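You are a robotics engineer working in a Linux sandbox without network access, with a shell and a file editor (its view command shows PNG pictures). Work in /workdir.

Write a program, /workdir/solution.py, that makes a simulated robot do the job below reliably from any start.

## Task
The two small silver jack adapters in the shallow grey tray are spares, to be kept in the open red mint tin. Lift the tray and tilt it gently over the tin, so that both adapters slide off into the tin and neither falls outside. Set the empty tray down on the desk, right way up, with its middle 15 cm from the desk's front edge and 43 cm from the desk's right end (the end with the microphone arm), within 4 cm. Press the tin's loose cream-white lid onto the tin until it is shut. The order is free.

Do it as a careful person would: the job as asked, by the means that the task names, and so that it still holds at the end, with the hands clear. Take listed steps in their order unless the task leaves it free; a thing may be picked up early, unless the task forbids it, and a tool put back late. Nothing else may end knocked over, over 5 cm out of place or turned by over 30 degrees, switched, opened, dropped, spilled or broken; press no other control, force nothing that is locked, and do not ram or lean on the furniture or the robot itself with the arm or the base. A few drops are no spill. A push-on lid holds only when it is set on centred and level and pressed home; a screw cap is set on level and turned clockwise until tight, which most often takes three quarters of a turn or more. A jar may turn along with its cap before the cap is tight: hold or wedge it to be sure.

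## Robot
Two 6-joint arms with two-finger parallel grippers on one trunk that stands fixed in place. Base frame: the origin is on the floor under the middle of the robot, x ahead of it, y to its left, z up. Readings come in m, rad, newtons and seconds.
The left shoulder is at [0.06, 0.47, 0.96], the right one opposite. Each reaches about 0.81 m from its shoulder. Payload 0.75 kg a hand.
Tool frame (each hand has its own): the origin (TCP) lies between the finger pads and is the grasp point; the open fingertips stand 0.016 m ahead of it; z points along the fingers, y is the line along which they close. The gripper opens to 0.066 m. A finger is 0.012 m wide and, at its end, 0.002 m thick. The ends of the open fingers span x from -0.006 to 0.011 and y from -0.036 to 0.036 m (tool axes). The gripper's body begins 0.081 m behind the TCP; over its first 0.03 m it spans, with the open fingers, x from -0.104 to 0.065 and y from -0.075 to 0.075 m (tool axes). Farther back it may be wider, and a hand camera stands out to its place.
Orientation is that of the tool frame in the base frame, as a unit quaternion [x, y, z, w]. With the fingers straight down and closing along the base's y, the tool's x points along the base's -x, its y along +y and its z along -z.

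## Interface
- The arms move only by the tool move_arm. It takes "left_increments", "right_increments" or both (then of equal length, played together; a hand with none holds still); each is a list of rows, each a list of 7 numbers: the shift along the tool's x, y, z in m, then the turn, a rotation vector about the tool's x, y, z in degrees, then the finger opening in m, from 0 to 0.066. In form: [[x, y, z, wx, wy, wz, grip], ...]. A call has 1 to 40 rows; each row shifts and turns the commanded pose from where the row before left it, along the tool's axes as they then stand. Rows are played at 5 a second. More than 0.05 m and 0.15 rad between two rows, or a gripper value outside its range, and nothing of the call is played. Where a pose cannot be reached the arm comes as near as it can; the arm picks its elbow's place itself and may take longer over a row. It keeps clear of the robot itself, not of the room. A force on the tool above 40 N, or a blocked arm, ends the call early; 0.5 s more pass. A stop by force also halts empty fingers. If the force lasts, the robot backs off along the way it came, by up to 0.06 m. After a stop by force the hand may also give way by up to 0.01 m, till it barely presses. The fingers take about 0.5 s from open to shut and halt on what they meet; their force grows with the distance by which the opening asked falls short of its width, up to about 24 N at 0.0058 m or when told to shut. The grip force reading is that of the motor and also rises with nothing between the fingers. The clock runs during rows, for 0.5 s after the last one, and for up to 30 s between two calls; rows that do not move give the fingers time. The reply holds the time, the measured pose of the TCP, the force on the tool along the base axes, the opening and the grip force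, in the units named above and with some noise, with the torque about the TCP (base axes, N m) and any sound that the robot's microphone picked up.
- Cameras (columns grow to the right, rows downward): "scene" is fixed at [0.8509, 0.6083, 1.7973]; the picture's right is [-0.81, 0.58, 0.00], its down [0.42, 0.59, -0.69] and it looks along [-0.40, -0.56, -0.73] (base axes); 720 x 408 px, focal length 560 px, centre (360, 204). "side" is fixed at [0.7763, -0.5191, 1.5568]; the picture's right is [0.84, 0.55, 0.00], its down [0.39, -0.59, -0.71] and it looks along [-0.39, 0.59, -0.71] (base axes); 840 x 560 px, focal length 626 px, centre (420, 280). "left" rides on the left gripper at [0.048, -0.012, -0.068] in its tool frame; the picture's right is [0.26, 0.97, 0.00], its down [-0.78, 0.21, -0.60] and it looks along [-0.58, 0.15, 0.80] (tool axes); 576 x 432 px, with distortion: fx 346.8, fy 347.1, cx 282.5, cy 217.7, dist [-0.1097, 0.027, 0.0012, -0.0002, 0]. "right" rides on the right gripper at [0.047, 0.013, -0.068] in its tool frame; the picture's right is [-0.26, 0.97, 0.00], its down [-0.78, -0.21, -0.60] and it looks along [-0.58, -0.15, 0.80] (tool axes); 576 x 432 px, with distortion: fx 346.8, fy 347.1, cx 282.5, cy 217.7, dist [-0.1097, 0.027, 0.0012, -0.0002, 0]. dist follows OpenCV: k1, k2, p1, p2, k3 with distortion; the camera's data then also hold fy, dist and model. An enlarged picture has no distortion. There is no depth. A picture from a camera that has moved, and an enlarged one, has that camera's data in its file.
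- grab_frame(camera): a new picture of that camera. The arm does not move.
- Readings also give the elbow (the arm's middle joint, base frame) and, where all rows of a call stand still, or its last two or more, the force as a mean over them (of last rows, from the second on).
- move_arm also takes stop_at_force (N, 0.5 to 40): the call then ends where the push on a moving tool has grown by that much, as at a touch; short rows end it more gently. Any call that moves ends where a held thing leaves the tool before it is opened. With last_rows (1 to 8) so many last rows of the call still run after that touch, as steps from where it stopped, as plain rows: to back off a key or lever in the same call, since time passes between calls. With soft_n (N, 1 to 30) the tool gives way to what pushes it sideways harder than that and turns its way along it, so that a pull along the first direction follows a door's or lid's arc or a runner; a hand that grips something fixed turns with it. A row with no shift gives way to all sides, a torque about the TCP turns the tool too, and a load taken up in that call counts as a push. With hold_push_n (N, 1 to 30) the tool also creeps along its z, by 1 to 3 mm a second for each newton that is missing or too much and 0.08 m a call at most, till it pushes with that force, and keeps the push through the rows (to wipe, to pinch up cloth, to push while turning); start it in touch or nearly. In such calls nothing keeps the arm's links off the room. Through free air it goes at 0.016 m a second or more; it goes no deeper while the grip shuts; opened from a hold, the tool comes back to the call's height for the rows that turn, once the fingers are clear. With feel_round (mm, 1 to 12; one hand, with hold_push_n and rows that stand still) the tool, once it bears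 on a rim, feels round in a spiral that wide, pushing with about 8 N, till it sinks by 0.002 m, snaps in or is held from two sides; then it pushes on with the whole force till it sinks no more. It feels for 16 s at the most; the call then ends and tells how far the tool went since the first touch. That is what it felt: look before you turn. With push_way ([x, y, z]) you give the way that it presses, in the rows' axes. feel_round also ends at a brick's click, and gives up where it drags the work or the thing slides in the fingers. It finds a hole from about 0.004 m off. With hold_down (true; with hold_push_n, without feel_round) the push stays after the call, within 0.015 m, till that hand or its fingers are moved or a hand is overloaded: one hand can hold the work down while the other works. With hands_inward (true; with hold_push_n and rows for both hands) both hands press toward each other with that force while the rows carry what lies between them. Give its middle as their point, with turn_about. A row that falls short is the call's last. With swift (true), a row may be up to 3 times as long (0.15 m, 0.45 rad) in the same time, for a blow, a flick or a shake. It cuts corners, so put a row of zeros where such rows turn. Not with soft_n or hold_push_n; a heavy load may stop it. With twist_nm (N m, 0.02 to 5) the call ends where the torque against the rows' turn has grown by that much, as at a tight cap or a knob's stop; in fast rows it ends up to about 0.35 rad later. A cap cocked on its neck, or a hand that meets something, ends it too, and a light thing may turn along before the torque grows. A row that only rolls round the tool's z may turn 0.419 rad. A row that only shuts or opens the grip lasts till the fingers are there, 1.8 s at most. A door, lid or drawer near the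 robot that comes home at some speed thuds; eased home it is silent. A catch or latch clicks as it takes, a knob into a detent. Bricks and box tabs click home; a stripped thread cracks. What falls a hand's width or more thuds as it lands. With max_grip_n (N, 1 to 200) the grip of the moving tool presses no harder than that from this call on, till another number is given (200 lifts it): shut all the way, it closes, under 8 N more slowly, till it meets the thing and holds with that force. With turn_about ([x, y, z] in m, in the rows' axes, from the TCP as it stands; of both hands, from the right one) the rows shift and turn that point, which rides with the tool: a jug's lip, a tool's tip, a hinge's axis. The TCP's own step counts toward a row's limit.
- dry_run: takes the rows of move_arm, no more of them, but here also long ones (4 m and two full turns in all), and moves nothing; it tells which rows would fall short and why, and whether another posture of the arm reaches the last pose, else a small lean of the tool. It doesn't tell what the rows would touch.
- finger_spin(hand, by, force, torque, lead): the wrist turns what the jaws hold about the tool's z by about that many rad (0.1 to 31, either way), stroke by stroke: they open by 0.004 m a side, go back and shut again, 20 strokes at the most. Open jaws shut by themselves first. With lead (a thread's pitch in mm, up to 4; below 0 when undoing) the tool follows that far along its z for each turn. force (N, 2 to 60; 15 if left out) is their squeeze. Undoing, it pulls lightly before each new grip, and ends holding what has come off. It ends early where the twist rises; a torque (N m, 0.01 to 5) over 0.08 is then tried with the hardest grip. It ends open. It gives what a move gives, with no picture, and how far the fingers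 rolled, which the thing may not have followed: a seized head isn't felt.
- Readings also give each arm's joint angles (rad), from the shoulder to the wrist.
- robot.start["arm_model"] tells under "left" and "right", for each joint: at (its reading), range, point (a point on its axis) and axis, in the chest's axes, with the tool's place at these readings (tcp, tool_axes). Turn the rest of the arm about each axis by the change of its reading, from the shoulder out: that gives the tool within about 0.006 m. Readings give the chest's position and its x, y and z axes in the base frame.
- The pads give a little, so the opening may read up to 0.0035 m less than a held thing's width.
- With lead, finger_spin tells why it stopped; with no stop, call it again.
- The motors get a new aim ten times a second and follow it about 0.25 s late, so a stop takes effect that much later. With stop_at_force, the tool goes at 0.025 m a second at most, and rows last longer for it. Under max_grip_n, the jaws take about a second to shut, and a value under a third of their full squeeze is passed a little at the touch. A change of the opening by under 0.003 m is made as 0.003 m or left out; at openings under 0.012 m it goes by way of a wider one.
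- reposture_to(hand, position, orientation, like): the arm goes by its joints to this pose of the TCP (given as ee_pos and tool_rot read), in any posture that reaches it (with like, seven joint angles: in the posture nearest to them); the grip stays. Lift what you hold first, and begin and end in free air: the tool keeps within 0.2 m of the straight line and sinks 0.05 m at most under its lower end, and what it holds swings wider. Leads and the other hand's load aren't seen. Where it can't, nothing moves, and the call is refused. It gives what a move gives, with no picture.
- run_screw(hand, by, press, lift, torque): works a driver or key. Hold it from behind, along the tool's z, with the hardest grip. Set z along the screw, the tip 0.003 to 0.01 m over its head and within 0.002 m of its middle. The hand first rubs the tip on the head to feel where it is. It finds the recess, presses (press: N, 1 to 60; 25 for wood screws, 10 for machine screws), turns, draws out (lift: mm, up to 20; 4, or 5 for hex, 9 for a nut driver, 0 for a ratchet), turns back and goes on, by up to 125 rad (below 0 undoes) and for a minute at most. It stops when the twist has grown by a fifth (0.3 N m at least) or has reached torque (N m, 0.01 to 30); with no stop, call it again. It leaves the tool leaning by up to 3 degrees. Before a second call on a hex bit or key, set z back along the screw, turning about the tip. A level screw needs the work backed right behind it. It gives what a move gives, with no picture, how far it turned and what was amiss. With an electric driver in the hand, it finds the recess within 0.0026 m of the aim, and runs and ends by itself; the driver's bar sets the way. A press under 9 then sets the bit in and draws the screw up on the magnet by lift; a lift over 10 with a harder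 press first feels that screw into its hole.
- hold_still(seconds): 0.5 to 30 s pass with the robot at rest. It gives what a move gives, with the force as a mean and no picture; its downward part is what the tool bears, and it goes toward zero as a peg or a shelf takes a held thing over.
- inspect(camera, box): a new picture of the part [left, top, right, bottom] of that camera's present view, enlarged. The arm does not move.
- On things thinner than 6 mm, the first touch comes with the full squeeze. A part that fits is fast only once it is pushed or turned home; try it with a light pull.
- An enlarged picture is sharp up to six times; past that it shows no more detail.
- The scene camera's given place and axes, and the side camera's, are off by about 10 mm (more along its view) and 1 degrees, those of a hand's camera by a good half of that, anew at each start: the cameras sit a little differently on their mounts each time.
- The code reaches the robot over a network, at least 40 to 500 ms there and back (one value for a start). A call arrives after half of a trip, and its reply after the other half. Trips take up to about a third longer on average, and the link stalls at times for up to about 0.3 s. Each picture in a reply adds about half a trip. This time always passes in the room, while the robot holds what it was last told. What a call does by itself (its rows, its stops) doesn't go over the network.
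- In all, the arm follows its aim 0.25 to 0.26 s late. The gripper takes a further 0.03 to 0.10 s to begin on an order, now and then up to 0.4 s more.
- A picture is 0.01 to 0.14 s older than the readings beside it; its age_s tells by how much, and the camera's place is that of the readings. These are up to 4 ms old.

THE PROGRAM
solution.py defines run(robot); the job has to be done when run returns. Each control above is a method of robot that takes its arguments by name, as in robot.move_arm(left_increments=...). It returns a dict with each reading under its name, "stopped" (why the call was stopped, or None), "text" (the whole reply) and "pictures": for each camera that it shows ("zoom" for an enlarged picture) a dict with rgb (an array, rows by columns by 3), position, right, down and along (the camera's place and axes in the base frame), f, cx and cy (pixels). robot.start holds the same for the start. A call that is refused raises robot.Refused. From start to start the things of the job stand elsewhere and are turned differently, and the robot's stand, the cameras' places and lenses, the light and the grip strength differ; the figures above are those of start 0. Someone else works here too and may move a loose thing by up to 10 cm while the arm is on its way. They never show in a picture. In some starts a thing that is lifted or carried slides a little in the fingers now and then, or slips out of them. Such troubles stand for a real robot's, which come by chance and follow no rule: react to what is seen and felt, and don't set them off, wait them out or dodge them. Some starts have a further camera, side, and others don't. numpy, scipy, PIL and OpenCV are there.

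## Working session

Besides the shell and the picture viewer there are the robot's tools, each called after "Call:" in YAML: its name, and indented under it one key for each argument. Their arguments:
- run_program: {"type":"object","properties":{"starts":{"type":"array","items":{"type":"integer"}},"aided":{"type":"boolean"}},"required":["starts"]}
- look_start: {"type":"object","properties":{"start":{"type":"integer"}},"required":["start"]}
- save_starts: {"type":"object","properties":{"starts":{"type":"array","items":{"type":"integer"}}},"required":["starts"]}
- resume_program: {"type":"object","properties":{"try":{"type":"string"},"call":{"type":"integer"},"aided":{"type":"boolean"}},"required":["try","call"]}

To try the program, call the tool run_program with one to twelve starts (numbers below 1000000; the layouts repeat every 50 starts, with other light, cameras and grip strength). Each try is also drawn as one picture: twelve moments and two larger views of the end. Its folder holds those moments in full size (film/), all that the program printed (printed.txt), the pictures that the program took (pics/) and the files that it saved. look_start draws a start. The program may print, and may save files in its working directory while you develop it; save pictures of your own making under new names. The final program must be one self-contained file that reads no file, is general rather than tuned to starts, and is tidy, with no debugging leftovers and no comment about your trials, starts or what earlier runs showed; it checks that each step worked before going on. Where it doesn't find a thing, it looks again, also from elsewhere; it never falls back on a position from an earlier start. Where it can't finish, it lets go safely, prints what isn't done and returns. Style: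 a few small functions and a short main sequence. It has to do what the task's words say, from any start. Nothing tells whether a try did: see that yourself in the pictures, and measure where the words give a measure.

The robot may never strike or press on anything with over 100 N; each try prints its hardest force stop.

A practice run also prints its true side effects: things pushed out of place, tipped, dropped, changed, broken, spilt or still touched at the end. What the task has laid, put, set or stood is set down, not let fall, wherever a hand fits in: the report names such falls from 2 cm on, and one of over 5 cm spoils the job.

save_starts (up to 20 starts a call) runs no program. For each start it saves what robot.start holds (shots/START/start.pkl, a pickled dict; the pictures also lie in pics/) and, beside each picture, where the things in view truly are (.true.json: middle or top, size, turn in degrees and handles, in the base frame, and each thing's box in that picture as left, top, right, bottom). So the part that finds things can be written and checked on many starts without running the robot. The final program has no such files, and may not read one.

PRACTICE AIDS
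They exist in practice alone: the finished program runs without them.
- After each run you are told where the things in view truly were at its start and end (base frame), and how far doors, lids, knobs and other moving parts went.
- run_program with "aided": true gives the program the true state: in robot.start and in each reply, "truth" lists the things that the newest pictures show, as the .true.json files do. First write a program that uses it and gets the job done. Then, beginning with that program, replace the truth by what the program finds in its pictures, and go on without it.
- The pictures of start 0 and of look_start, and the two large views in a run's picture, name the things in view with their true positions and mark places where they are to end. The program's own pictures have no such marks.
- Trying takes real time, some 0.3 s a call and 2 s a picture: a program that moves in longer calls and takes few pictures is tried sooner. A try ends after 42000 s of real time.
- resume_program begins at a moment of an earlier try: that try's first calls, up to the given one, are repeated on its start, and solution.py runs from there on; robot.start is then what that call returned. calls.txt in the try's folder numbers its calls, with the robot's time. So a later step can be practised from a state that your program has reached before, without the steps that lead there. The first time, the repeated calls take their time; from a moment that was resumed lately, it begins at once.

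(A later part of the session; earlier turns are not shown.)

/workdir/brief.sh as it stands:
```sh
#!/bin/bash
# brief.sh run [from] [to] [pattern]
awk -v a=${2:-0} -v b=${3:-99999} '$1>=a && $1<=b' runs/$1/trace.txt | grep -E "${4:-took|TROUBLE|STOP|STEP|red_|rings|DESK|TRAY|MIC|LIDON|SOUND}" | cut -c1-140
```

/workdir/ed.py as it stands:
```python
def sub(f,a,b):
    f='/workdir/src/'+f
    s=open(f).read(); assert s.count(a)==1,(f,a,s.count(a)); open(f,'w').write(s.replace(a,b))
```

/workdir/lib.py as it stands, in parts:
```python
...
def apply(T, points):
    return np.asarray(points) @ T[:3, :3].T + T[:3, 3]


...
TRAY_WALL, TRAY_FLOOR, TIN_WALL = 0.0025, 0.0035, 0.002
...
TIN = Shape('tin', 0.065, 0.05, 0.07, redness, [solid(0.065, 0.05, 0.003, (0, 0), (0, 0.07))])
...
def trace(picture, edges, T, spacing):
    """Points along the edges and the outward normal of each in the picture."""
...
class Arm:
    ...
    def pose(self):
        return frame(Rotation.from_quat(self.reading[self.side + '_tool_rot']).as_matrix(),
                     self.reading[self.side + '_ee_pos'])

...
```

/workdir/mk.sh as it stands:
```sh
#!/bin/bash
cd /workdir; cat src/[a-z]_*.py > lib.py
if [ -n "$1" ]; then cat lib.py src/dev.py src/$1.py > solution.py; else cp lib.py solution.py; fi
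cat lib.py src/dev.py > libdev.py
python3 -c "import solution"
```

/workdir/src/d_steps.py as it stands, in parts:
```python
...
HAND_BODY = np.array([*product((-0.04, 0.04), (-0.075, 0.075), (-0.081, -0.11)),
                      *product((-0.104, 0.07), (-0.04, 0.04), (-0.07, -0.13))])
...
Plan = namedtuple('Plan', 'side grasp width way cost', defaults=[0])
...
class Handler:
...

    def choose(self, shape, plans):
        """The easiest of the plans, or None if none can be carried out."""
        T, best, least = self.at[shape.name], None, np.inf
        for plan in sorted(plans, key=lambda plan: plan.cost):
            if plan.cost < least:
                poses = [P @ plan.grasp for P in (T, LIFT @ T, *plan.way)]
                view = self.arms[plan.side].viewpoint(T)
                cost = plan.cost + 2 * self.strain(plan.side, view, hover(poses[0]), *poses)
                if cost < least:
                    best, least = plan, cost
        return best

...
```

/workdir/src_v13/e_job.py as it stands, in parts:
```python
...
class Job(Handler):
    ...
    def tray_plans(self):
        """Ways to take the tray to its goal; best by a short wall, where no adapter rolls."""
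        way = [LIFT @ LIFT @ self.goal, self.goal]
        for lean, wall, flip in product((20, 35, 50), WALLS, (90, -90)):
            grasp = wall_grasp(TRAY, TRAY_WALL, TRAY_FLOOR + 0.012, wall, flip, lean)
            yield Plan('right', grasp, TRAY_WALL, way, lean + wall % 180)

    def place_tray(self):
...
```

View /workdir/runs/065_start41/film.png

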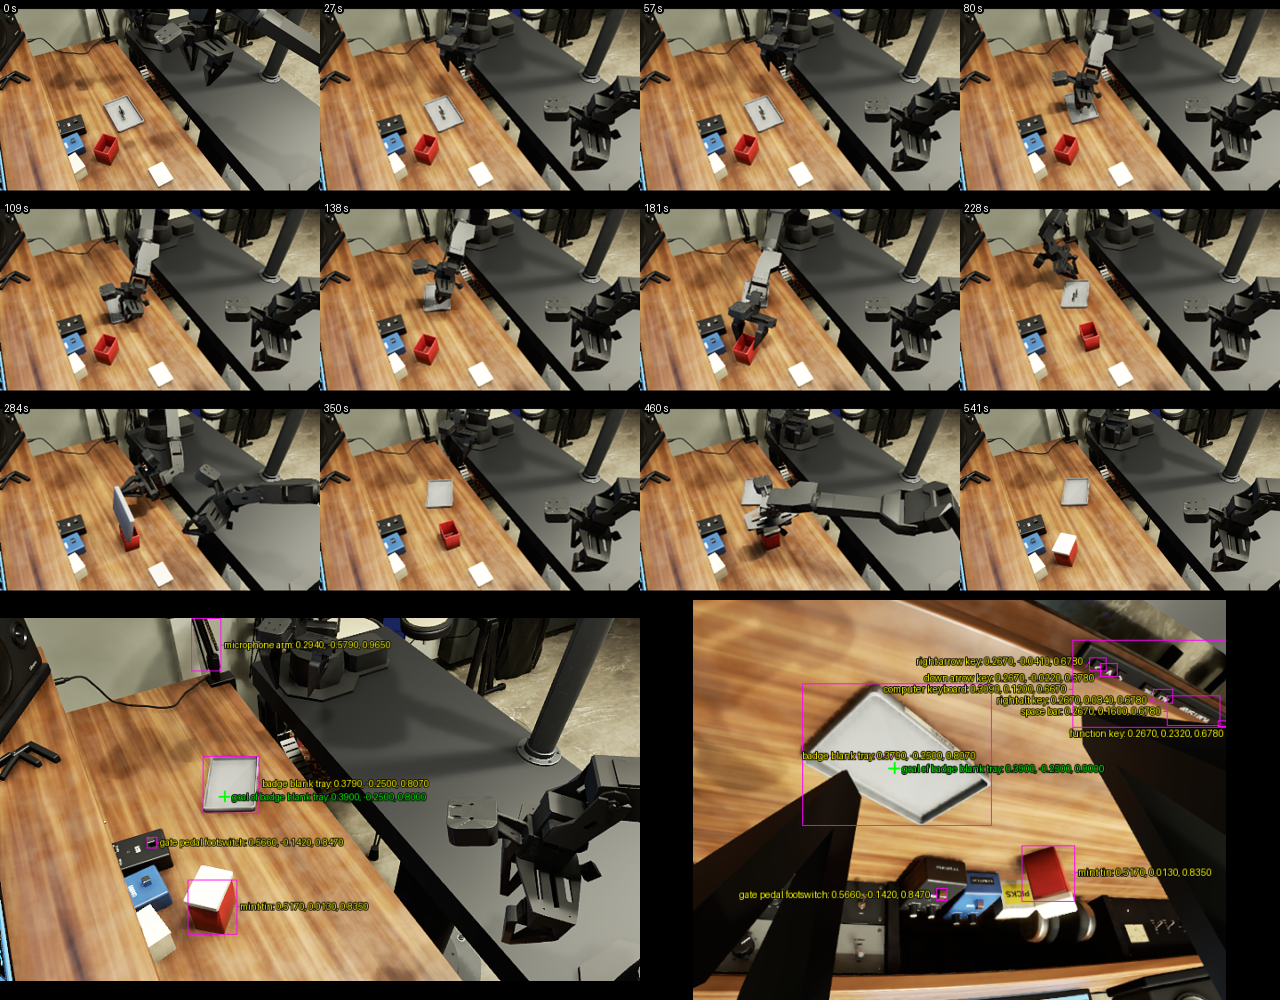

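View /workdir/runs/065_start42/film.png

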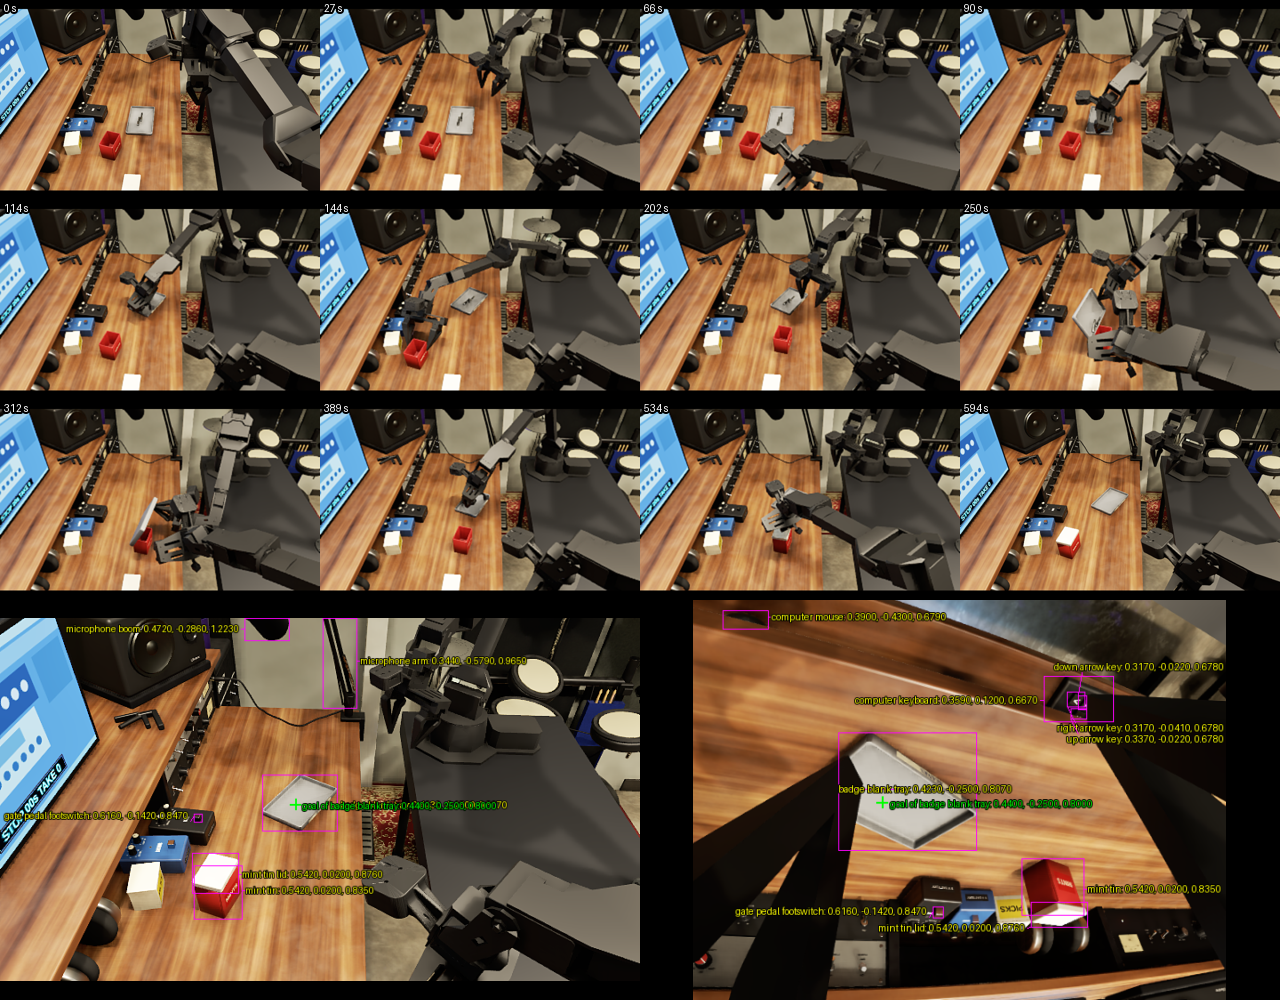

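```bash
cd /workdir; awk '{printf "%s:%s:%s ", $1,$2,substr($4,1,4)}' runs/065_start42/calls.txt | head -c 6000
```

```text
1:2.1:move 2:2.4:grab 3:4.9:move 4:5.2:grab 5:7.7:move 6:8.0:grab 7:8.6:insp 8:12.8:move 9:15.6:move 10:19.1:move 11:19.4:grab 12:19.8:insp 13:22.3:grab 14:27.1:move 15:27.3:grab 16:27.9:insp 17:30.3:insp 18:33.0:move 19:37.0:move 20:37.2:grab 21:37.8:insp 22:40.3:grab 23:44.1:move 24:47.9:move 25:48.1:grab 26:48.7:insp 27:51.2:grab 28:54.9:move 29:57.6:move 30:57.9:grab 31:58.4:insp 32:59.0:insp 33:61.1:move 34:61.3:grab 35:61.9:insp 36:66.1:move 37:66.4:grab 38:67.0:insp 39:69.0:move 40:71.0:move 41:73.6:move 42:73.8:grab 43:74.3:insp 44:76.9:insp 45:78.4:move 46:78.6:grab 47:79.1:insp 48:84.2:move 49:84.5:insp 50:87.4:move 51:88.6:move 52:89.6:move 53:90.9:move 54:91.9:move 55:92.8:move 56:93.9:move 57:94.9:move 58:95.9:move 59:96.8:move 60:97.9:move 61:99.0:move 62:100.8:move 63:102.4:move 64:103.3:move 65:104.3:move 66:106.9:move 67:108.4:move 68:109.4:move 69:110.4:move 70:111.5:move 71:112.5:move 72:113.5:move 73:115.3:move 74:117.1:move 75:118.3:move 76:121.3:move 77:121.6:grab 78:122.1:insp 79:124.6:insp 80:128.9:move 81:129.2:grab 82:129.7:insp 83:133.0:move 84:133.2:insp 85:136.0:move 86:137.3:move 87:138.5:move 88:139.5:move 89:140.5:move 90:141.5:repo 91:142.7:move 92:143.9:move 93:144.2:insp 94:145.4:move 95:146.6:move 96:147.8:move 97:148.8:move 98:149.8:move 99:151.5:move 100:152.7:move 101:153.8:move 102:154.8:move 103:156.7:move 104:159.0:move 105:161.4:move 106:162.7:move 107:164.5:move 108:166.1:move 109:167.2:move 110:168.2:move 111:171.2:move 112:172.7:move 113:173.8:move 114:174.8:move 115:175.9:move 116:176.8:move 117:177.8:move 118:178.8:move 119:180.6:move 120:182.5:move 121:183.8:move 122:185.2:move 123:187.4:move 124:190.2:move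 125:193.8:move 126:194.0:grab 127:194.6:insp 128:198.5:move 129:201.7:move 130:202.0:grab 131:202.5:insp 132:206.0:move 133:206.2:grab 134:206.7:insp 135:213.0:move 136:213.2:insp 137:216.2:move 138:217.3:move 139:218.3:move 140:219.4:move 141:220.6:move 142:221.6:move 143:222.6:move 144:223.6:move 145:224.6:move 146:227.4:move 147:230.2:move 148:230.4:grab 149:230.9:insp 150:233.0:move 151:234.0:move 152:235.0:move 153:237.4:move 154:239.8:move 155:241.6:move 156:245.5:move 157:246.7:move 158:247.9:move 159:249.3:move 160:249.5:grab 161:250.1:insp 162:250.9:insp 163:252.6:move 164:254.0:move 165:254.3:grab 166:254.8:insp 167:255.6:insp 168:257.7:move 169:259.1:move 170:260.0:move 171:261.4:move 172:261.7:grab 173:262.2:insp 174:262.9:insp 175:265.2:move 176:266.6:move 177:267.7:move 178:269.1:move 179:269.3:grab 180:269.8:insp 181:270.6:insp 182:273.8:move 183:275.1:move 184:276.1:move 185:277.0:move 186:278.4:move 187:278.6:grab 188:279.1:insp 189:279.9:insp 190:282.8:move 191:284.0:move 192:285.0:move 193:286.7:move 194:287.0:grab 195:287.5:insp 196:288.3:insp 197:291.1:move 198:292.3:move 199:293.3:move 200:294.3:move 201:295.6:move 202:295.9:grab 203:296.4:insp 204:297.2:insp 205:299.9:move 206:301.1:move 207:302.0:move 208:303.4:move 209:303.7:grab 210:304.2:insp 211:305.0:insp 212:307.7:move 213:308.9:move 214:310.1:move 215:311.1:move 216:312.4:move 217:312.7:grab 218:313.2:insp 219:314.1:insp 220:316.7:move 221:317.9:move 222:319.0:move 223:320.4:move 224:320.6:grab 225:321.1:insp 226:321.9:insp 227:323.5:move 228:325.9:move 229:330.0:move 230:331.9:move 231:334.9:move 232:337.9:move 233:339.1:move 234:340.3:move 235:341.3:move 236:342.2:move 237:343.3:move 238:345.9:move 239:347.6:move 240:349.6:move 241:352.2:move 242:354.1:move 243:356.5:move 244:356.7:grab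 245:359.7:move 246:360.0:grab 247:363.8:move 248:364.0:grab 249:367.0:move 250:367.2:grab 251:369.7:move 252:370.0:grab 253:372.9:move 254:373.2:grab 255:377.6:move 256:377.9:grab 257:378.4:insp 258:381.0:insp 259:382.5:move 260:382.8:grab 261:383.3:insp 262:388.6:move 263:388.8:insp 264:391.6:move 265:392.8:move 266:394.2:move 267:395.1:move 268:396.1:move 269:397.1:move 270:398.1:move 271:399.1:move 272:400.1:move 273:401.9:move 274:403.4:move 275:404.4:move 276:405.8:move 277:407.1:move 278:408.2:move 279:409.6:move 280:410.5:move 281:411.5:move 282:412.5:move 283:413.4:move 284:414.6:move 285:416.3:move 286:418.1:move 287:419.3:move 288:422.3:move 289:422.6:grab 290:423.1:insp 291:425.6:insp 292:427.1:move 293:427.4:grab 294:427.9:insp 295:430.6:insp 296:432.7:move 297:436.3:move 298:436.6:grab 299:437.1:insp 300:441.0:move 301:443.8:move 302:449.0:move 303:450.1:move 304:450.4:insp 305:450.9:insp 306:456.1:move 307:459.1:move 308:462.1:move 309:462.4:grab 310:462.9:insp 311:466.2:move 312:466.5:insp 313:468.3:move 314:469.2:move 315:470.4:move 316:471.8:move 317:472.7:move 318:473.8:move 319:474.7:move 320:475.8:move 321:476.8:move 322:477.8:move 323:478.8:move 324:480.6:move 325:480.8:grab 326:482.7:move 327:483.7:move 328:484.0:insp 329:486.1:move 330:489.0:move 331:490.2:move 332:490.5:insp 333:491.0:insp 334:492.6:move 335:493.6:move 336:494.7:move 337:495.0:insp 338:495.5:insp 339:497.2:move 340:498.3:move 341:499.5:move 342:499.8:insp 343:500.3:insp 344:501.5:move 345:502.5:move 346:503.4:move 347:504.4:move 348:505.4:move 349:506.8:move 350:507.9:move 351:508.2:insp 352:508.7:insp 353:509.9:move 354:511.0:move 355:512.2:move 356:513.2:move 357:514.2:move 358:515.2:move 359:516.2:move 360:517.2:move 361:519.0:move 362:521.0:move 363:522.2:move 364:524.2:move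 365:528.0:move 366:529.4:move 367:530.3:move 368:531.3:move 369:532.3:move 370:533.3:move 371:534.3:move 372:535.2:move 373:536.4:move 374:537.4:move 375:538.3:move 376:539.3:move 377:540.2:move 378:541.5:move 379:542.8:move 380:544.6:move 381:545.7:move 382:549.9:move 383:553.1:move 384:553.3:grab 385:553.9:insp 386:555.8:move 387:556.0:grab 388:556.5:insp 389:559.8:move 390:560.1:insp 391:561.7:move 392:562.9:move 393:563.1:insp 394:564.7:move 395:566.4:move 396:568.2:move 397:570.0:move 398:571.0:move 399:571.9:move 400:574.3:move 401:575.5:move 402:576.5:move 403:577.7:move 404:578.8:move 405:579.8:move 406:580.8:move 407:582.5:move 408:584.5:move 409:585.5:move 410:586.7:move 411:589.3:move 412:589.5:g
```

```bash
cd /workdir; sed -n 1,400p runs/066_start90/trace.txt | awk '$1>=74 && $1<=119' | cut -c1-170; awk '$1>=76 && $1<=100' runs/066_start90/moves.txt | cut -c1-170; grep -n "def pinch" -A14 src/a_geometry.py; grep -n "def hover" -A8 src/a_geometry.py
```

```text
74 #30 marks 8,-11
74 TRAY miss 116,40,0/0,0,30 true 160,550
77 #31 examine tray 0.82 502,-180,792/-0,4,95 G 6,3,-8 E 2,0,-8/5
79 #32 take tray 0.44 517,-188,792/0,5,94 G 15,-8,-0 E 17,-8,-8/4
90 touch right 0,-0,3 7
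91 grip right 0.0023
91 took tray right lean 20 to 489,-302,800/0,0,65
101 touch right 2,1,1 12
107 #33 examine tray 0.76 471,-305,792/-2,4,67 G -0,-6,-8 E 1,-1,-8/5
108 #34 marks 14,-5
108 TRAY miss -11,15,0/0,0,2 true 130,426
111 #35 examine tin 0.99 417,-98,791/2,-4,-89 G 1,-4,-9 E 6,-1,-9/5
113 #36 take tin 0.95 410,-100,792/-1,4,91 G -7,-2,1 E -0,-3,-8/5
116 #37 close_in tin 0.95 410,-98,793/-1,3,91 G -1,2,1 E -1,-1,-7/5
119 grip right 0.0488
119 took tin right lean 20 to 430,-0,800/0,0,85
78 r take<g<carry pose 484.5,-106.6,868.4 cmd-pose -0,2,-1 F [-13, -15, 0] q [46, 38, 0, 72, -19, 58, 49] lag [0.2, 0.3, -0.3, 0.0, 0.0, 0.0] w 0.0308
80 r nudge<settle<touch_down pose 506.3,-113.2,834.8 cmd-pose 2,0,-1 F [-16, -14, 2] q [44, 44, 0, 68, -19, 58, 49] lag [-0.1, 0.4, -0.5, -0.0, 0.0, -0.4] w 0.0308
81 r nudge<settle<touch_down pose 508.7,-112.5,836.5 cmd-pose 1,-0,-1 F [-15, -15, 1] q [44, 44, 0, 67, -19, 58, 48] lag [-0.1, 0.2, -0.2, 0.1, -0.1, -0.3] w 0.0308
82 r nudge<sink<touch_down pose 508.2,-112.6,831.6 cmd-pose -1,-2,-6 F [2, 2, 6] q [44, 45, 0, 67, -19, 58, 48] lag [-0.1, 0.1, 0.9, 0.0, -0.8, 0.1] w 0.0308
83 r nudge<sink<touch_down pose 507.8,-113.1,827.8 cmd-pose -1,-2,-6 F [3, 3, 6] q [44, 45, 0, 68, -19, 57, 49] lag [-0.1, 0.1, 1.0, -0.1, -1.0, 0.2] w 0.0308
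84 r nudge<sink<touch_down pose 507.7,-113.3,822.5 cmd-pose -2,-2,-9 F [5, 6, 9] q [44, 45, 0, 69, -20, 56, 49] lag [-0.1, 0.6, 0.6, -0.0, -0.6, -0.1] w 0.0308
85 r nudge<sink<touch_down pose 510.5,-110.9,822.6 cmd-pose -1,-1,-8 F [-15, -15, 8] q [44, 46, 0, 67, -20, 56, 49] lag [-0.0, 0.6, 0.4, -0.0, -0.8, -0.1] w 0.0308
86 r nudge<sink<touch_down pose 510.7,-110.7,822.3 cmd-pose -4,-3,-11 F [9, 11, 12] q [44, 45, 0, 68, -20, 56, 49] lag [-0.1, 0.6, 0.9, 0.2, -0.7, 0.0] w 0.0308
87 r nudge<sink<touch_down pose 510.7,-110.8,822.3 cmd-pose -6,-5,-15 F [7, 7, 12] q [44, 45, 0, 68, -21, 56, 49] lag [-0.1, 0.8, 1.4, 0.7, -0.6, 0.2] w 0.0308
88 r nudge<sink<touch_down pose 509.7,-111.7,822.4 cmd-pose -10,-8,-20 F [15, 15, 13] q [44, 45, 0, 68, -20, 56, 49] lag [-0.1, 1.1, 1.4, 0.8, 0.3, 0.4] w 0.0304
89 r nudge<sink<touch_down pose 508.9,-112.9,822.7 cmd-pose -11,-7,-24 F [10, 8, 14] q [44, 45, 0, 68, -20, 56, 49] lag [-0.1, 1.6, 1.3, 1.1, 0.3, 0.4] w 0.0304
90 r touch_down<g<take pose 508.2,-113.1,822.6 cmd-pose -5,-3,-12 F [-5, -5, 7] q [44, 45, 0, 68, -20, 56, 49] lag [-0.0, 0.8, 0.6, 0.3, 0.0, 0.4] w 0.0304
91 r set_fingers<grip<g pose 508.0,-112.6,823.0 cmd-pose -4,-4,-12 F [8, 9, 11] q [44, 45, 0, 68, -20, 56, 50] lag [-0.1, 0.9, 0.5, 0.3, 0.2, -0.1] w 0.0023
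92 r nudge<settle<lift pose 505.7,-113.6,823.9 cmd-pose 5,4,27 F [5, 4, -9] q [44, 45, 0, 68, -19, 57, 49] lag [-0.1, -2.6, -0.3, 0.1, 0.2, -0.4] w 0.0023
93 r nudge<settle<lift pose 507.4,-113.2,831.7 cmd-pose 6,4,29 F [1, 1, -11] q [44, 44, 0, 68, -20, 58, 49] lag [-0.1, -2.8, -0.1, -0.2, -0.2, -0.3] w 0.0023
94 r lift<carry<place_tray pose 507.5,-113.1,832.6 cmd-pose 6,4,28 F [1, 0, -10] q [44, 44, 0, 68, -20, 58, 49] lag [-0.1, -2.7, -0.0, -0.2, -0.4, -0.3] w 0.0023
95 r nudge<follow<carry pose 519.9,-229.8,837.4 cmd-pose 3,0,19 F [17, 12, -7] q [36, 36, 0, 82, -26, 56, 74] lag [-0.1, -2.3, 0.3, -0.2, 0.1, 0.2] w 0.0023
96 r nudge<sink<touch_down pose 517.7,-232.6,832.0 cmd-pose -1,-2,-4 F [1, 1, 5] q [36, 37, 0, 83, -26, 57, 75] lag [-0.1, 0.4, 0.2, -0.2, 0.1, -0.1] w 0.0023
97 r nudge<sink<touch_down pose 517.3,-232.9,826.8 cmd-pose 0,-1,-4 F [-1, -1, 4] q [36, 37, 0, 83, -26, 56, 75] lag [-0.0, 0.4, 0.2, -0.4, -0.5, -0.2] w 0.0023
98 r nudge<sink<touch_down pose 518.4,-231.7,825.5 cmd-pose -1,-2,-8 F [-3, -2, 9] q [36, 38, 0, 83, -26, 56, 75] lag [-0.0, 0.7, 0.5, -0.6, -0.8, 0.4] w 0.0023
99 r nudge<sink<touch_down pose 520.0,-231.0,824.6 cmd-pose -2,-3,-11 F [2, 1, 12] q [36, 38, 0, 83, -27, 55, 75] lag [0.0, 0.9, 0.8, -0.7, -0.9, 0.6] w 0.0023
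100 r nudge<sink<touch_down pose 520.6,-231.1,824.4 cmd-pose -5,-4,-15 F [-3, -2, 15] q [36, 38, 0, 83, -27, 55, 76] lag [-0.1, 1.4, 0.6, 0.1, -0.3, 0.4] w 0.0023
92:def pinch(x, y, z, yaw, lean):
93-    """Like hand, for the point between the pads' ends."""
94-    return hand(x, y, z, yaw, lean) @ shift(z=-0.012)
95-
96-
97-def hover(T):
98-    """The tool pose from which a grasp is begun and to which the hand withdraws."""
99-    return shift(z=0.035) @ T @ shift(z=-0.02)
100-
101-
102-def between(A, B, stride):
103-    """Poses from A (left out) to B, at most a stride apart; a radian counts as 0.22 m."""
104-    way, swing = (B - A)[:3, 3], rotation_vector(inv(A) @ B)
105-    count = int(max(norm(way), 0.22 * norm(swing)) / stride) + 1
106-    return [shift(*way * t) @ A @ twist(np.r_[0, 0, 0, swing * t])
97:def hover(T):
98-    """The tool pose from which a grasp is begun and to which the hand withdraws."""
99-    return shift(z=0.035) @ T @ shift(z=-0.02)
100-
101-
102-def between(A, B, stride):
103-    """Poses from A (left out) to B, at most a stride apart; a radian counts as 0.22 m."""
104-    way, swing = (B - A)[:3, 3], rotation_vector(inv(A) @ B)
105-    count = int(max(norm(way), 0.22 * norm(swing)) / stride) + 1
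```

```bash
cd /workdir; cat > e1.py <<'E'
from ed import sub
sub('e_job.py', """            yield Plan('right', grasp, TRAY_WALL, way, lean + wall % 180)
""", """            crowded = any(self.grazes_tin(T @ grasp) for T in (self.at['tray'], self.goal))
            yield Plan('right', grasp, TRAY_WALL, way, lean + wall % 180 + 200 * crowded)
""")
sub('d_steps.py', """    def choose(self, shape, plans):
""", """    def grazes_tin(self, T):
        \"\"\"Whether the hand's body comes close to the tin at a tool pose.\"\"\"
        x, y, z = apply(inv(self.at['tin']) @ T, HAND_BODY).T
        return np.any((np.hypot(x, y) < 0.055) & (z < TIN.height + 0.02))

    def choose(self, shape, plans):
""")
E
python3 e1.py; python3 lint.py; ./mk.sh log
```

```text
undefined set() unused {'run'}
long fit 27
```

Call:
run_program:
  starts: [190,240,92,94]
  aided: true

```text
start 190: the program ran to its end; ended at 444 s after 362 calls; force stops 0; side effects: none; picture: runs/067_start190/film.png
truly, at the start (base frame, m): badge blank tray middle [0.5, -0.18, 0.807], turned -90.0 degrees; mint tin middle [0.408, -0.095, 0.835], turned 86.0 degrees; jack adapter middle [0.5, -0.196, 0.809], turned -90.0 degrees; jack adapter middle [0.509, -0.171, 0.809], turned -90.0 degrees; studio desk top [0.52, -0.01, 0.8], turned -90.0 degrees; microphone boom middle [0.522, -0.336, 1.223], turned to 45.0 degrees (shut -5.0, open 45.0); headphones middle [0.521, 0.345, 0.842], turned -70.0 degrees; headphone lead middle [0.495, 0.523, 0.808]; monitor controller source dial middle [0.735, 0.47, 0.867], turned to 0.0 degrees (shut 0.0, open 150.0); monitor controller mute switch middle [0.732, 0.4, 0.868], turned to -0.0 degrees (shut 0.0, open 38.0); monitor controller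 volume knob middle [0.733, 0.56, 0.862], turned to 108.0 degrees (shut 0.0, open 270.0); monitor controller mono switch middle [0.732, 0.355, 0.868], turned to -0.0 degrees (shut 0.0, open 38.0)
truly, at the end (base frame, m): badge blank tray middle [0.479, -0.31, 0.807], turned -117.0 degrees; mint tin middle [0.419, -0.098, 0.835], turned 85.0 degrees; jack adapter middle [0.408, -0.093, 0.808], turned 82.0 degrees; jack adapter middle [0.419, -0.098, 0.808], turned 76.0 degrees; studio desk top [0.52, -0.01, 0.8], turned -90.0 degrees; mint tin lid middle [0.419, -0.098, 0.876], turned -94.0 degrees; headphones middle [0.521, 0.345, 0.842], turned -70.0 degrees; left control key middle [0.367, 0.236, 0.678], slid to -0.0 (shut 0.0, open 0.002); left alt key middle [0.367, 0.207, 0.678], slid to -0.0 (shut 0.0, open 0.002); right arrow key middle [0.367, -0.091, 0.678], slid to -0.0 (shut 0.0, open 0.002); left shift key middle [0.391, 0.235, 0.678], slid to -0.0 (shut 0.0, open 0.002); function key middle [0.367, 0.182, 0.678], slid to -0.0 (shut 0.0, open 0.002); z key middle [0.391, 0.21, 0.678], slid to -0.0 (shut 0.0, open 0.002); caps lock key middle [0.412, 0.237, 0.678], slid to -0.0 (shut 0.0, open 0.002); down arrow key middle [0.367, -0.072, 0.678], slid to -0.0 (shut 0.0, open 0.002); x key middle [0.391, 0.19, 0.678], slid to -0.0 (shut 0.0, open 0.002)
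truly, parts that move: microphone boom turns from -5 (shut) to 45 (open) degrees: 45 at the start, 45 to 45 on the way, 45 at the end; monitor controller source dial turns from 0 (shut) to 150 (open) degrees: 0 at the start, 0 to 0 on the way, 0 at the end; monitor controller mute switch turns from 0 (shut) to 38 (open) degrees: -0 at the start, -0 to -0 on the way, -0 at the end; monitor controller volume knob turns from 0 (shut) to 270 (open) degrees: 108 at the start, 108 to 108 on the way, 108 at the end; monitor controller mono switch turns from 0 (shut) to 38 (open) degrees: -0 at the start, -0 to -0 on the way, -0 at the end; left alt key slides from 0 (shut) to 2 (open) mm: -0 at the start, -0 to -0 on the way, -0 at the end; left control key slides from 0 (shut) to 2 (open) mm: -0 at the start, -0 to -0 on the way, -0 at the end; function key slides from 0 (shut) to 2 (open) mm: -0 at the start, -0 to -0 on the way, -0 at the end
The job is done.

start 240: the program ran to its end; ended at 593 s after 369 calls; force stops 0; side effects: none; picture: runs/067_start240/film.png
truly, at the start (base frame, m): badge blank tray middle [0.5, -0.18, 0.807], turned -90.0 degrees; mint tin middle [0.408, -0.095, 0.835], turned 86.0 degrees; jack adapter middle [0.5, -0.196, 0.809], turned -90.0 degrees; jack adapter middle [0.509, -0.171, 0.809], turned -90.0 degrees; studio desk top [0.52, -0.01, 0.8], turned -90.0 degrees; microphone boom middle [0.522, -0.336, 1.223], turned to 45.0 degrees (shut -5.0, open 45.0); mint tin lid middle [0.5, 0.1, 0.806], turned -90.0 degrees; microphone arm middle [0.395, -0.629, 0.965], turned to -20.0 degrees (shut -20.0, open 80.0); headphones middle [0.521, 0.345, 0.842], turned -70.0 degrees
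truly, at the end (base frame, m): badge blank tray middle [0.485, -0.304, 0.807], turned -117.0 degrees; mint tin middle [0.42, -0.098, 0.835], turned 83.0 degrees; jack adapter middle [0.404, -0.099, 0.808], turned 84.0 degrees; jack adapter middle [0.414, -0.103, 0.808], turned -95.0 degrees; studio desk top [0.52, -0.01, 0.8], turned -90.0 degrees; mint tin lid middle [0.42, -0.098, 0.876], turned -95.0 degrees; headphones middle [0.521, 0.345, 0.842], turned -70.0 degrees; right arrow key middle [0.367, -0.091, 0.678], slid to -0.0 (shut 0.0, open 0.002); down arrow key middle [0.367, -0.072, 0.678], slid to -0.0 (shut 0.0, open 0.002); up arrow key middle [0.387, -0.072, 0.678], slid to -0.0 (shut 0.0, open 0.002); left arrow key middle [0.367, -0.052, 0.678], slid to -0.0 (shut 0.0, open 0.002); headphone lead middle [0.495, 0.523, 0.808]; microphone arm middle [0.395, -0.629, 0.965], turned to -20.0 degrees (shut -20.0, open 80.0); microphone boom middle [0.522, -0.336, 1.223], turned to 45.0 degrees (shut -5.0, open 45.0); computer mouse middle [0.44, -0.48, 0.679], turned -98.0 degrees; right control key middle [0.367, 0.004, 0.678], slid to -0.0 (shut 0.0, open 0.002)
truly, parts that move: microphone boom turns from -5 (shut) to 45 (open) degrees: 45 at the start, 45 to 45 on the way, 45 at the end; microphone arm turns from -20 (shut) to 80 (open) degrees: -20 at the start, -20 to -20 on the way, -20 at the end; left alt key slides from 0 (shut) to 2 (open) mm: -0 at the start, -0 to -0 on the way, -0 at the end; function key slides from 0 (shut) to 2 (open) mm: -0 at the start, -0 to -0 on the way, -0 at the end; left control key slides from 0 (shut) to 2 (open) mm: -0 at the start, -0 to -0 on the way, -0 at the end; space bar slides from 0 (shut) to 2 (open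) mm: -0 at the start, -0 to -0 on the way, -0 at the end; n key slides from 0 (shut) to 2 (open) mm: -0 at the start, -0 to -0 on the way, -0 at the end; m key slides from 0 (shut) to 2 (open) mm: -0 at the start, -0 to -0 on the way, -0 at the end
The job is done.

start 92: the program ran to its end; ended at 470 s after 374 calls; force stops 0; side effects: none; picture: runs/067_start92/film.png
truly, at the start (base frame, m): badge blank tray middle [0.45, -0.13, 0.807], turned -90.0 degrees; mint tin middle [0.535, 0.026, 0.835], turned -103.0 degrees; jack adapter middle [0.45, -0.146, 0.809], turned -90.0 degrees; jack adapter middle [0.459, -0.121, 0.809], turned -90.0 degrees; studio desk top [0.47, 0.04, 0.8], turned -90.0 degrees; microphone boom middle [0.472, -0.286, 1.223], turned to 45.0 degrees (shut -5.0, open 45.0); mint tin lid middle [0.45, 0.15, 0.806], turned -90.0 degrees; gate pedal footswitch middle [0.616, -0.142, 0.847], slid to -0.0 (shut 0.0, open 0.004); headphones middle [0.471, 0.394, 0.842], turned -70.0 degrees; microphone arm middle [0.344, -0.579, 0.965], turned to -20.0 degrees (shut -20.0, open 80.0); preamp power switch middle [0.682, -0.24, 0.911], turned to 38.0 degrees (shut 0.0, open 38.0)
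truly, at the end (base frame, m): badge blank tray middle [0.421, -0.238, 0.807], turned -113.0 degrees; mint tin middle [0.542, 0.027, 0.835], turned -106.0 degrees; jack adapter middle [0.545, 0.025, 0.808], turned 88.0 degrees; jack adapter middle [0.533, 0.03, 0.808], turned -95.0 degrees; studio desk top [0.47, 0.04, 0.8], turned -90.0 degrees; headphones middle [0.471, 0.394, 0.842], turned -70.0 degrees; microphone arm middle [0.344, -0.579, 0.965], turned to -20.0 degrees (shut -20.0, open 80.0); microphone boom middle [0.472, -0.286, 1.223], turned to 45.0 degrees (shut -5.0, open 45.0); computer mouse middle [0.39, -0.43, 0.679], turned -98.0 degrees; right arrow key middle [0.317, -0.041, 0.678], slid to -0.0 (shut 0.0, open 0.002); headphone lead middle [0.446, 0.573, 0.808]; computer keyboard middle [0.359, 0.12, 0.667], turned -90.0 degrees; mint tin lid middle [0.542, 0.027, 0.876], turned -103.0 degrees; gate pedal footswitch middle [0.616, -0.142, 0.847], slid to -0.0 (shut 0.0, open 0.004)
truly, parts that move: microphone boom turns from -5 (shut) to 45 (open) degrees: 45 at the start, 45 to 45 on the way, 45 at the end; gate pedal footswitch slides from 0 (shut) to 4 (open) mm: -0 at the start, -0 to -0 on the way, -0 at the end; microphone arm turns from -20 (shut) to 80 (open) degrees: -20 at the start, -20 to -20 on the way, -20 at the end; preamp power switch turns from 0 (shut) to 38 (open) degrees: 38 at the start, 38 to 38 on the way, 38 at the end; right arrow key slides from 0 (shut) to 2 (open) mm: -0 at the start, -0 to -0 on the way, -0 at the end; function key slides from 0 (shut) to 2 (open) mm: -0 at the start, -0 to -0 on the way, -0 at the end; v key slides from 0 (shut) to 2 (open) mm: -0 at the start, -0 to -0 on the way, -0 at the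 end; c key slides from 0 (shut) to 2 (open) mm: -0 at the start, -0 to -0 on the way, -0 at the end
The job is done.

start 94: the program ran to its end; ended at 463 s after 363 calls; force stops 0; side effects: none; picture: runs/067_start94/film.png
truly, at the start (base frame, m): badge blank tray middle [0.4, -0.13, 0.807], turned -90.0 degrees; mint tin middle [0.483, 0.118, 0.835], turned 94.0 degrees; jack adapter middle [0.4, -0.146, 0.809], turned -90.0 degrees; jack adapter middle [0.409, -0.121, 0.809], turned -90.0 degrees; studio desk top [0.42, 0.04, 0.8], turned -90.0 degrees; microphone boom middle [0.422, -0.286, 1.223], turned to 45.0 degrees (shut -5.0, open 45.0); mint tin lid middle [0.4, 0.15, 0.806], turned -90.0 degrees; gate pedal footswitch middle [0.566, -0.142, 0.847], slid to -0.0 (shut 0.0, open 0.004); headphones middle [0.421, 0.395, 0.842], turned -70.0 degrees; chorus pedal footswitch middle [0.596, -0.067, 0.847], slid to -0.0 (shut 0.0, open 0.004); preamp power switch middle [0.632, -0.239, 0.911], turned to 38.0 degrees (shut 0.0, open 38.0); gate pedal middle [0.6, -0.145, 0.82], turned -95.0 degrees
truly, at the end (base frame, m): badge blank tray middle [0.392, -0.247, 0.807], turned -114.0 degrees; mint tin middle [0.488, 0.116, 0.835], turned 93.0 degrees; jack adapter middle [0.487, 0.13, 0.813], turned -146.0 degrees; jack adapter middle [0.491, 0.121, 0.808], turned -127.0 degrees; studio desk top [0.42, 0.04, 0.8], turned -90.0 degrees; headphones middle [0.421, 0.395, 0.842], turned -70.0 degrees; microphone arm middle [0.295, -0.579, 0.965], turned to -20.0 degrees (shut -20.0, open 80.0); microphone boom middle [0.422, -0.286, 1.223], turned to 45.0 degrees (shut -5.0, open 45.0); mint tin lid middle [0.488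, 0.116, 0.876], turned -86.0 degrees; space bar middle [0.267, 0.16, 0.678], slid to -0.0 (shut 0.0, open 0.002); headphone lead middle [0.395, 0.573, 0.808]; right arrow key middle [0.267, -0.041, 0.678], slid to -0.0 (shut 0.0, open 0.002); gate pedal footswitch middle [0.566, -0.142, 0.847], slid to -0.0 (shut 0.0, open 0.004); down arrow key middle [0.267, -0.022, 0.678], slid to -0.0 (shut 0.0, open 0.002); computer keyboard middle [0.309, 0.12, 0.667], turned -90.0 degrees; right alt key middle [0.267, 0.084, 0.678], slid to -0.0 (shut 0.0, open 0.002)
truly, parts that move: microphone boom turns from -5 (shut) to 45 (open) degrees: 45 at the start, 45 to 45 on the way, 45 at the end; gate pedal footswitch slides from 0 (shut) to 4 (open) mm: -0 at the start, -0 to -0 on the way, -0 at the end; chorus pedal footswitch slides from 0 (shut) to 4 (open) mm: -0 at the start, -0 to -0 on the way, -0 at the end; preamp power switch turns from 0 (shut) to 38 (open) degrees: 38 at the start, 38 to 38 on the way, 38 at the end; microphone arm turns from -20 (shut) to 80 (open) degrees: -20 at the start, -20 to -20 on the way, -20 at the end; monitor controller mono switch turns from 0 (shut) to 38 (open) degrees: -0 at the start, -0 to -0 on the way, -0 at the end; function key slides from 0 (shut) to 2 (open) mm: -0 at the start, -0 to -0 on the way, -0 at the end; space bar slides from 0 (shut) to 2 (open) mm: -0 at the start, -0 to -0 on the way, -0 at the end
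Trouble: the right arm has stopped in row 9 (right hand): the held thing left the tool; the commanded pose is now the measured one.
The job is done.
```

```bash
cd /workdir; cat > t142.py <<'E'
import glob,re,numpy as np
rows=[]
for d in sorted(glob.glob('runs/0[5-9]*_start*')):
    try: t=open(d+'/trace.txt').read()
    except: continue
    m=re.findall(r'TRAY miss (-?\d+),(-?\d+)\S* true (-?\d+),(-?\d+)',t)
    if m and 'STEP place_tray True' in t:
        a=np.array(m[-1],float); rows.append((d,a[0],a[1],a[2]-150,a[3]-430))
e=np.array([r[1:] for r in rows]); print(len(e)); print('mean',e.mean(0),'sd',e.std(0))
n=np.hypot(e[:,2],e[:,3]); print(np.percentile(n,[50,90,95,100]))
for k in np.argsort(-n)[:8]: print(rows[k],n[k].round())
E
python3 t142.py; ./brief.sh 067_start190 60 110;  ./brief.sh 067_start240 40 110; ./brief.sh 067_start94 | grep -B3 -A3 -i "STOP"
```

```text
87
mean [-0.68965517  4.32183908 -5.26436782  0.24137931] sd [7.58448256 9.53215279 9.3666807  8.51363412]
[12.80624847 19.91801205 20.95155749 24.08318916]
('runs/057_start89', np.float64(5.0), np.float64(20.0), np.float64(-18.0), np.float64(16.0)) 24.0
('runs/067_start92', np.float64(5.0), np.float64(21.0), np.float64(-19.0), np.float64(12.0)) 22.0
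('runs/062_start132', np.float64(20.0), np.float64(9.0), np.float64(-4.0), np.float64(22.0)) 22.0
('runs/057_start79', np.float64(2.0), np.float64(-17.0), np.float64(20.0), np.float64(-8.0)) 22.0
('runs/063_start135', np.float64(-16.0), np.float64(12.0), np.float64(-20.0), np.float64(-7.0)) 21.0
('runs/057_start82', np.float64(18.0), np.float64(10.0), np.float64(-4.0), np.float64(20.0)) 20.0
('runs/050_start66', np.float64(-13.0), np.float64(10.0), np.float64(-20.0), np.float64(-4.0)) 20.0
('runs/063_start125', np.float64(-3.0), np.float64(20.0), np.float64(-20.0), np.float64(4.0)) 20.0
71 took tray right lean 20 to 489,-306,800/0,0,65
88 TRAY miss -11,2,0/0,0,1 true 140,414
99 took tin right lean 20 to 430,-0,800/0,0,85
48 ==== STEP survey True [('tin', '408,-95,800', 86), ('lid', '500,100,800', -90)]
53 TRAY miss 117,41,0/0,0,30 true 160,550
75 took tray right lean 20 to 490,-305,800/0,0,65
92 TRAY miss -9,3,0/0,0,0 true 141,418
33 ==== STEP survey True [('tin', '483,118,800', 94), ('lid', '400,150,800', -90)]
38 TRAY miss 114,40,0/0,0,24 true 160,550
53 took tray right lean 20 to 390,-245,800/0,0,65
57 STOP right elbow 97 stopped in row 9 (right hand): the held thing left the tool; the commanded pose 
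57 move TROUBLE the right arm has stopped in row 9 (right hand): the held thing left the tool; the commanded pose is now the measured one
65 TRAY miss 22,5,0/0,0,4 true 152,453
82 took tray right lean 20 to 390,-245,800/0,0,65
100 TRAY miss 5,-3,0/0,0,1 true 152,434
```

```bash
cd /workdir; ./mk.sh; wc -l solution.py; grep -n -i "truth\|open(\|pickle\|trace\|debug" solution.py; python3 -c "import solution"; md5sum solution.py; cp -r src src_v14
```

```text
1347 solution.py
253:def trace(picture, edges, T, spacing):
268:    points, normals = trace(picture, edges, T, spacing)
302:        points, normals = trace(picture, edges_at(T @ twist(x)), T @ twist(x), spacing)
315:    points, normals = trace(picture, silhouette(picture, shape.hulls[0], T), T, shape.length / 48)
345:    points, _ = trace(picture, edges_at(T), T, spacing / 4)
2b6711550440223cbd967a671cf2134b  solution.py
```

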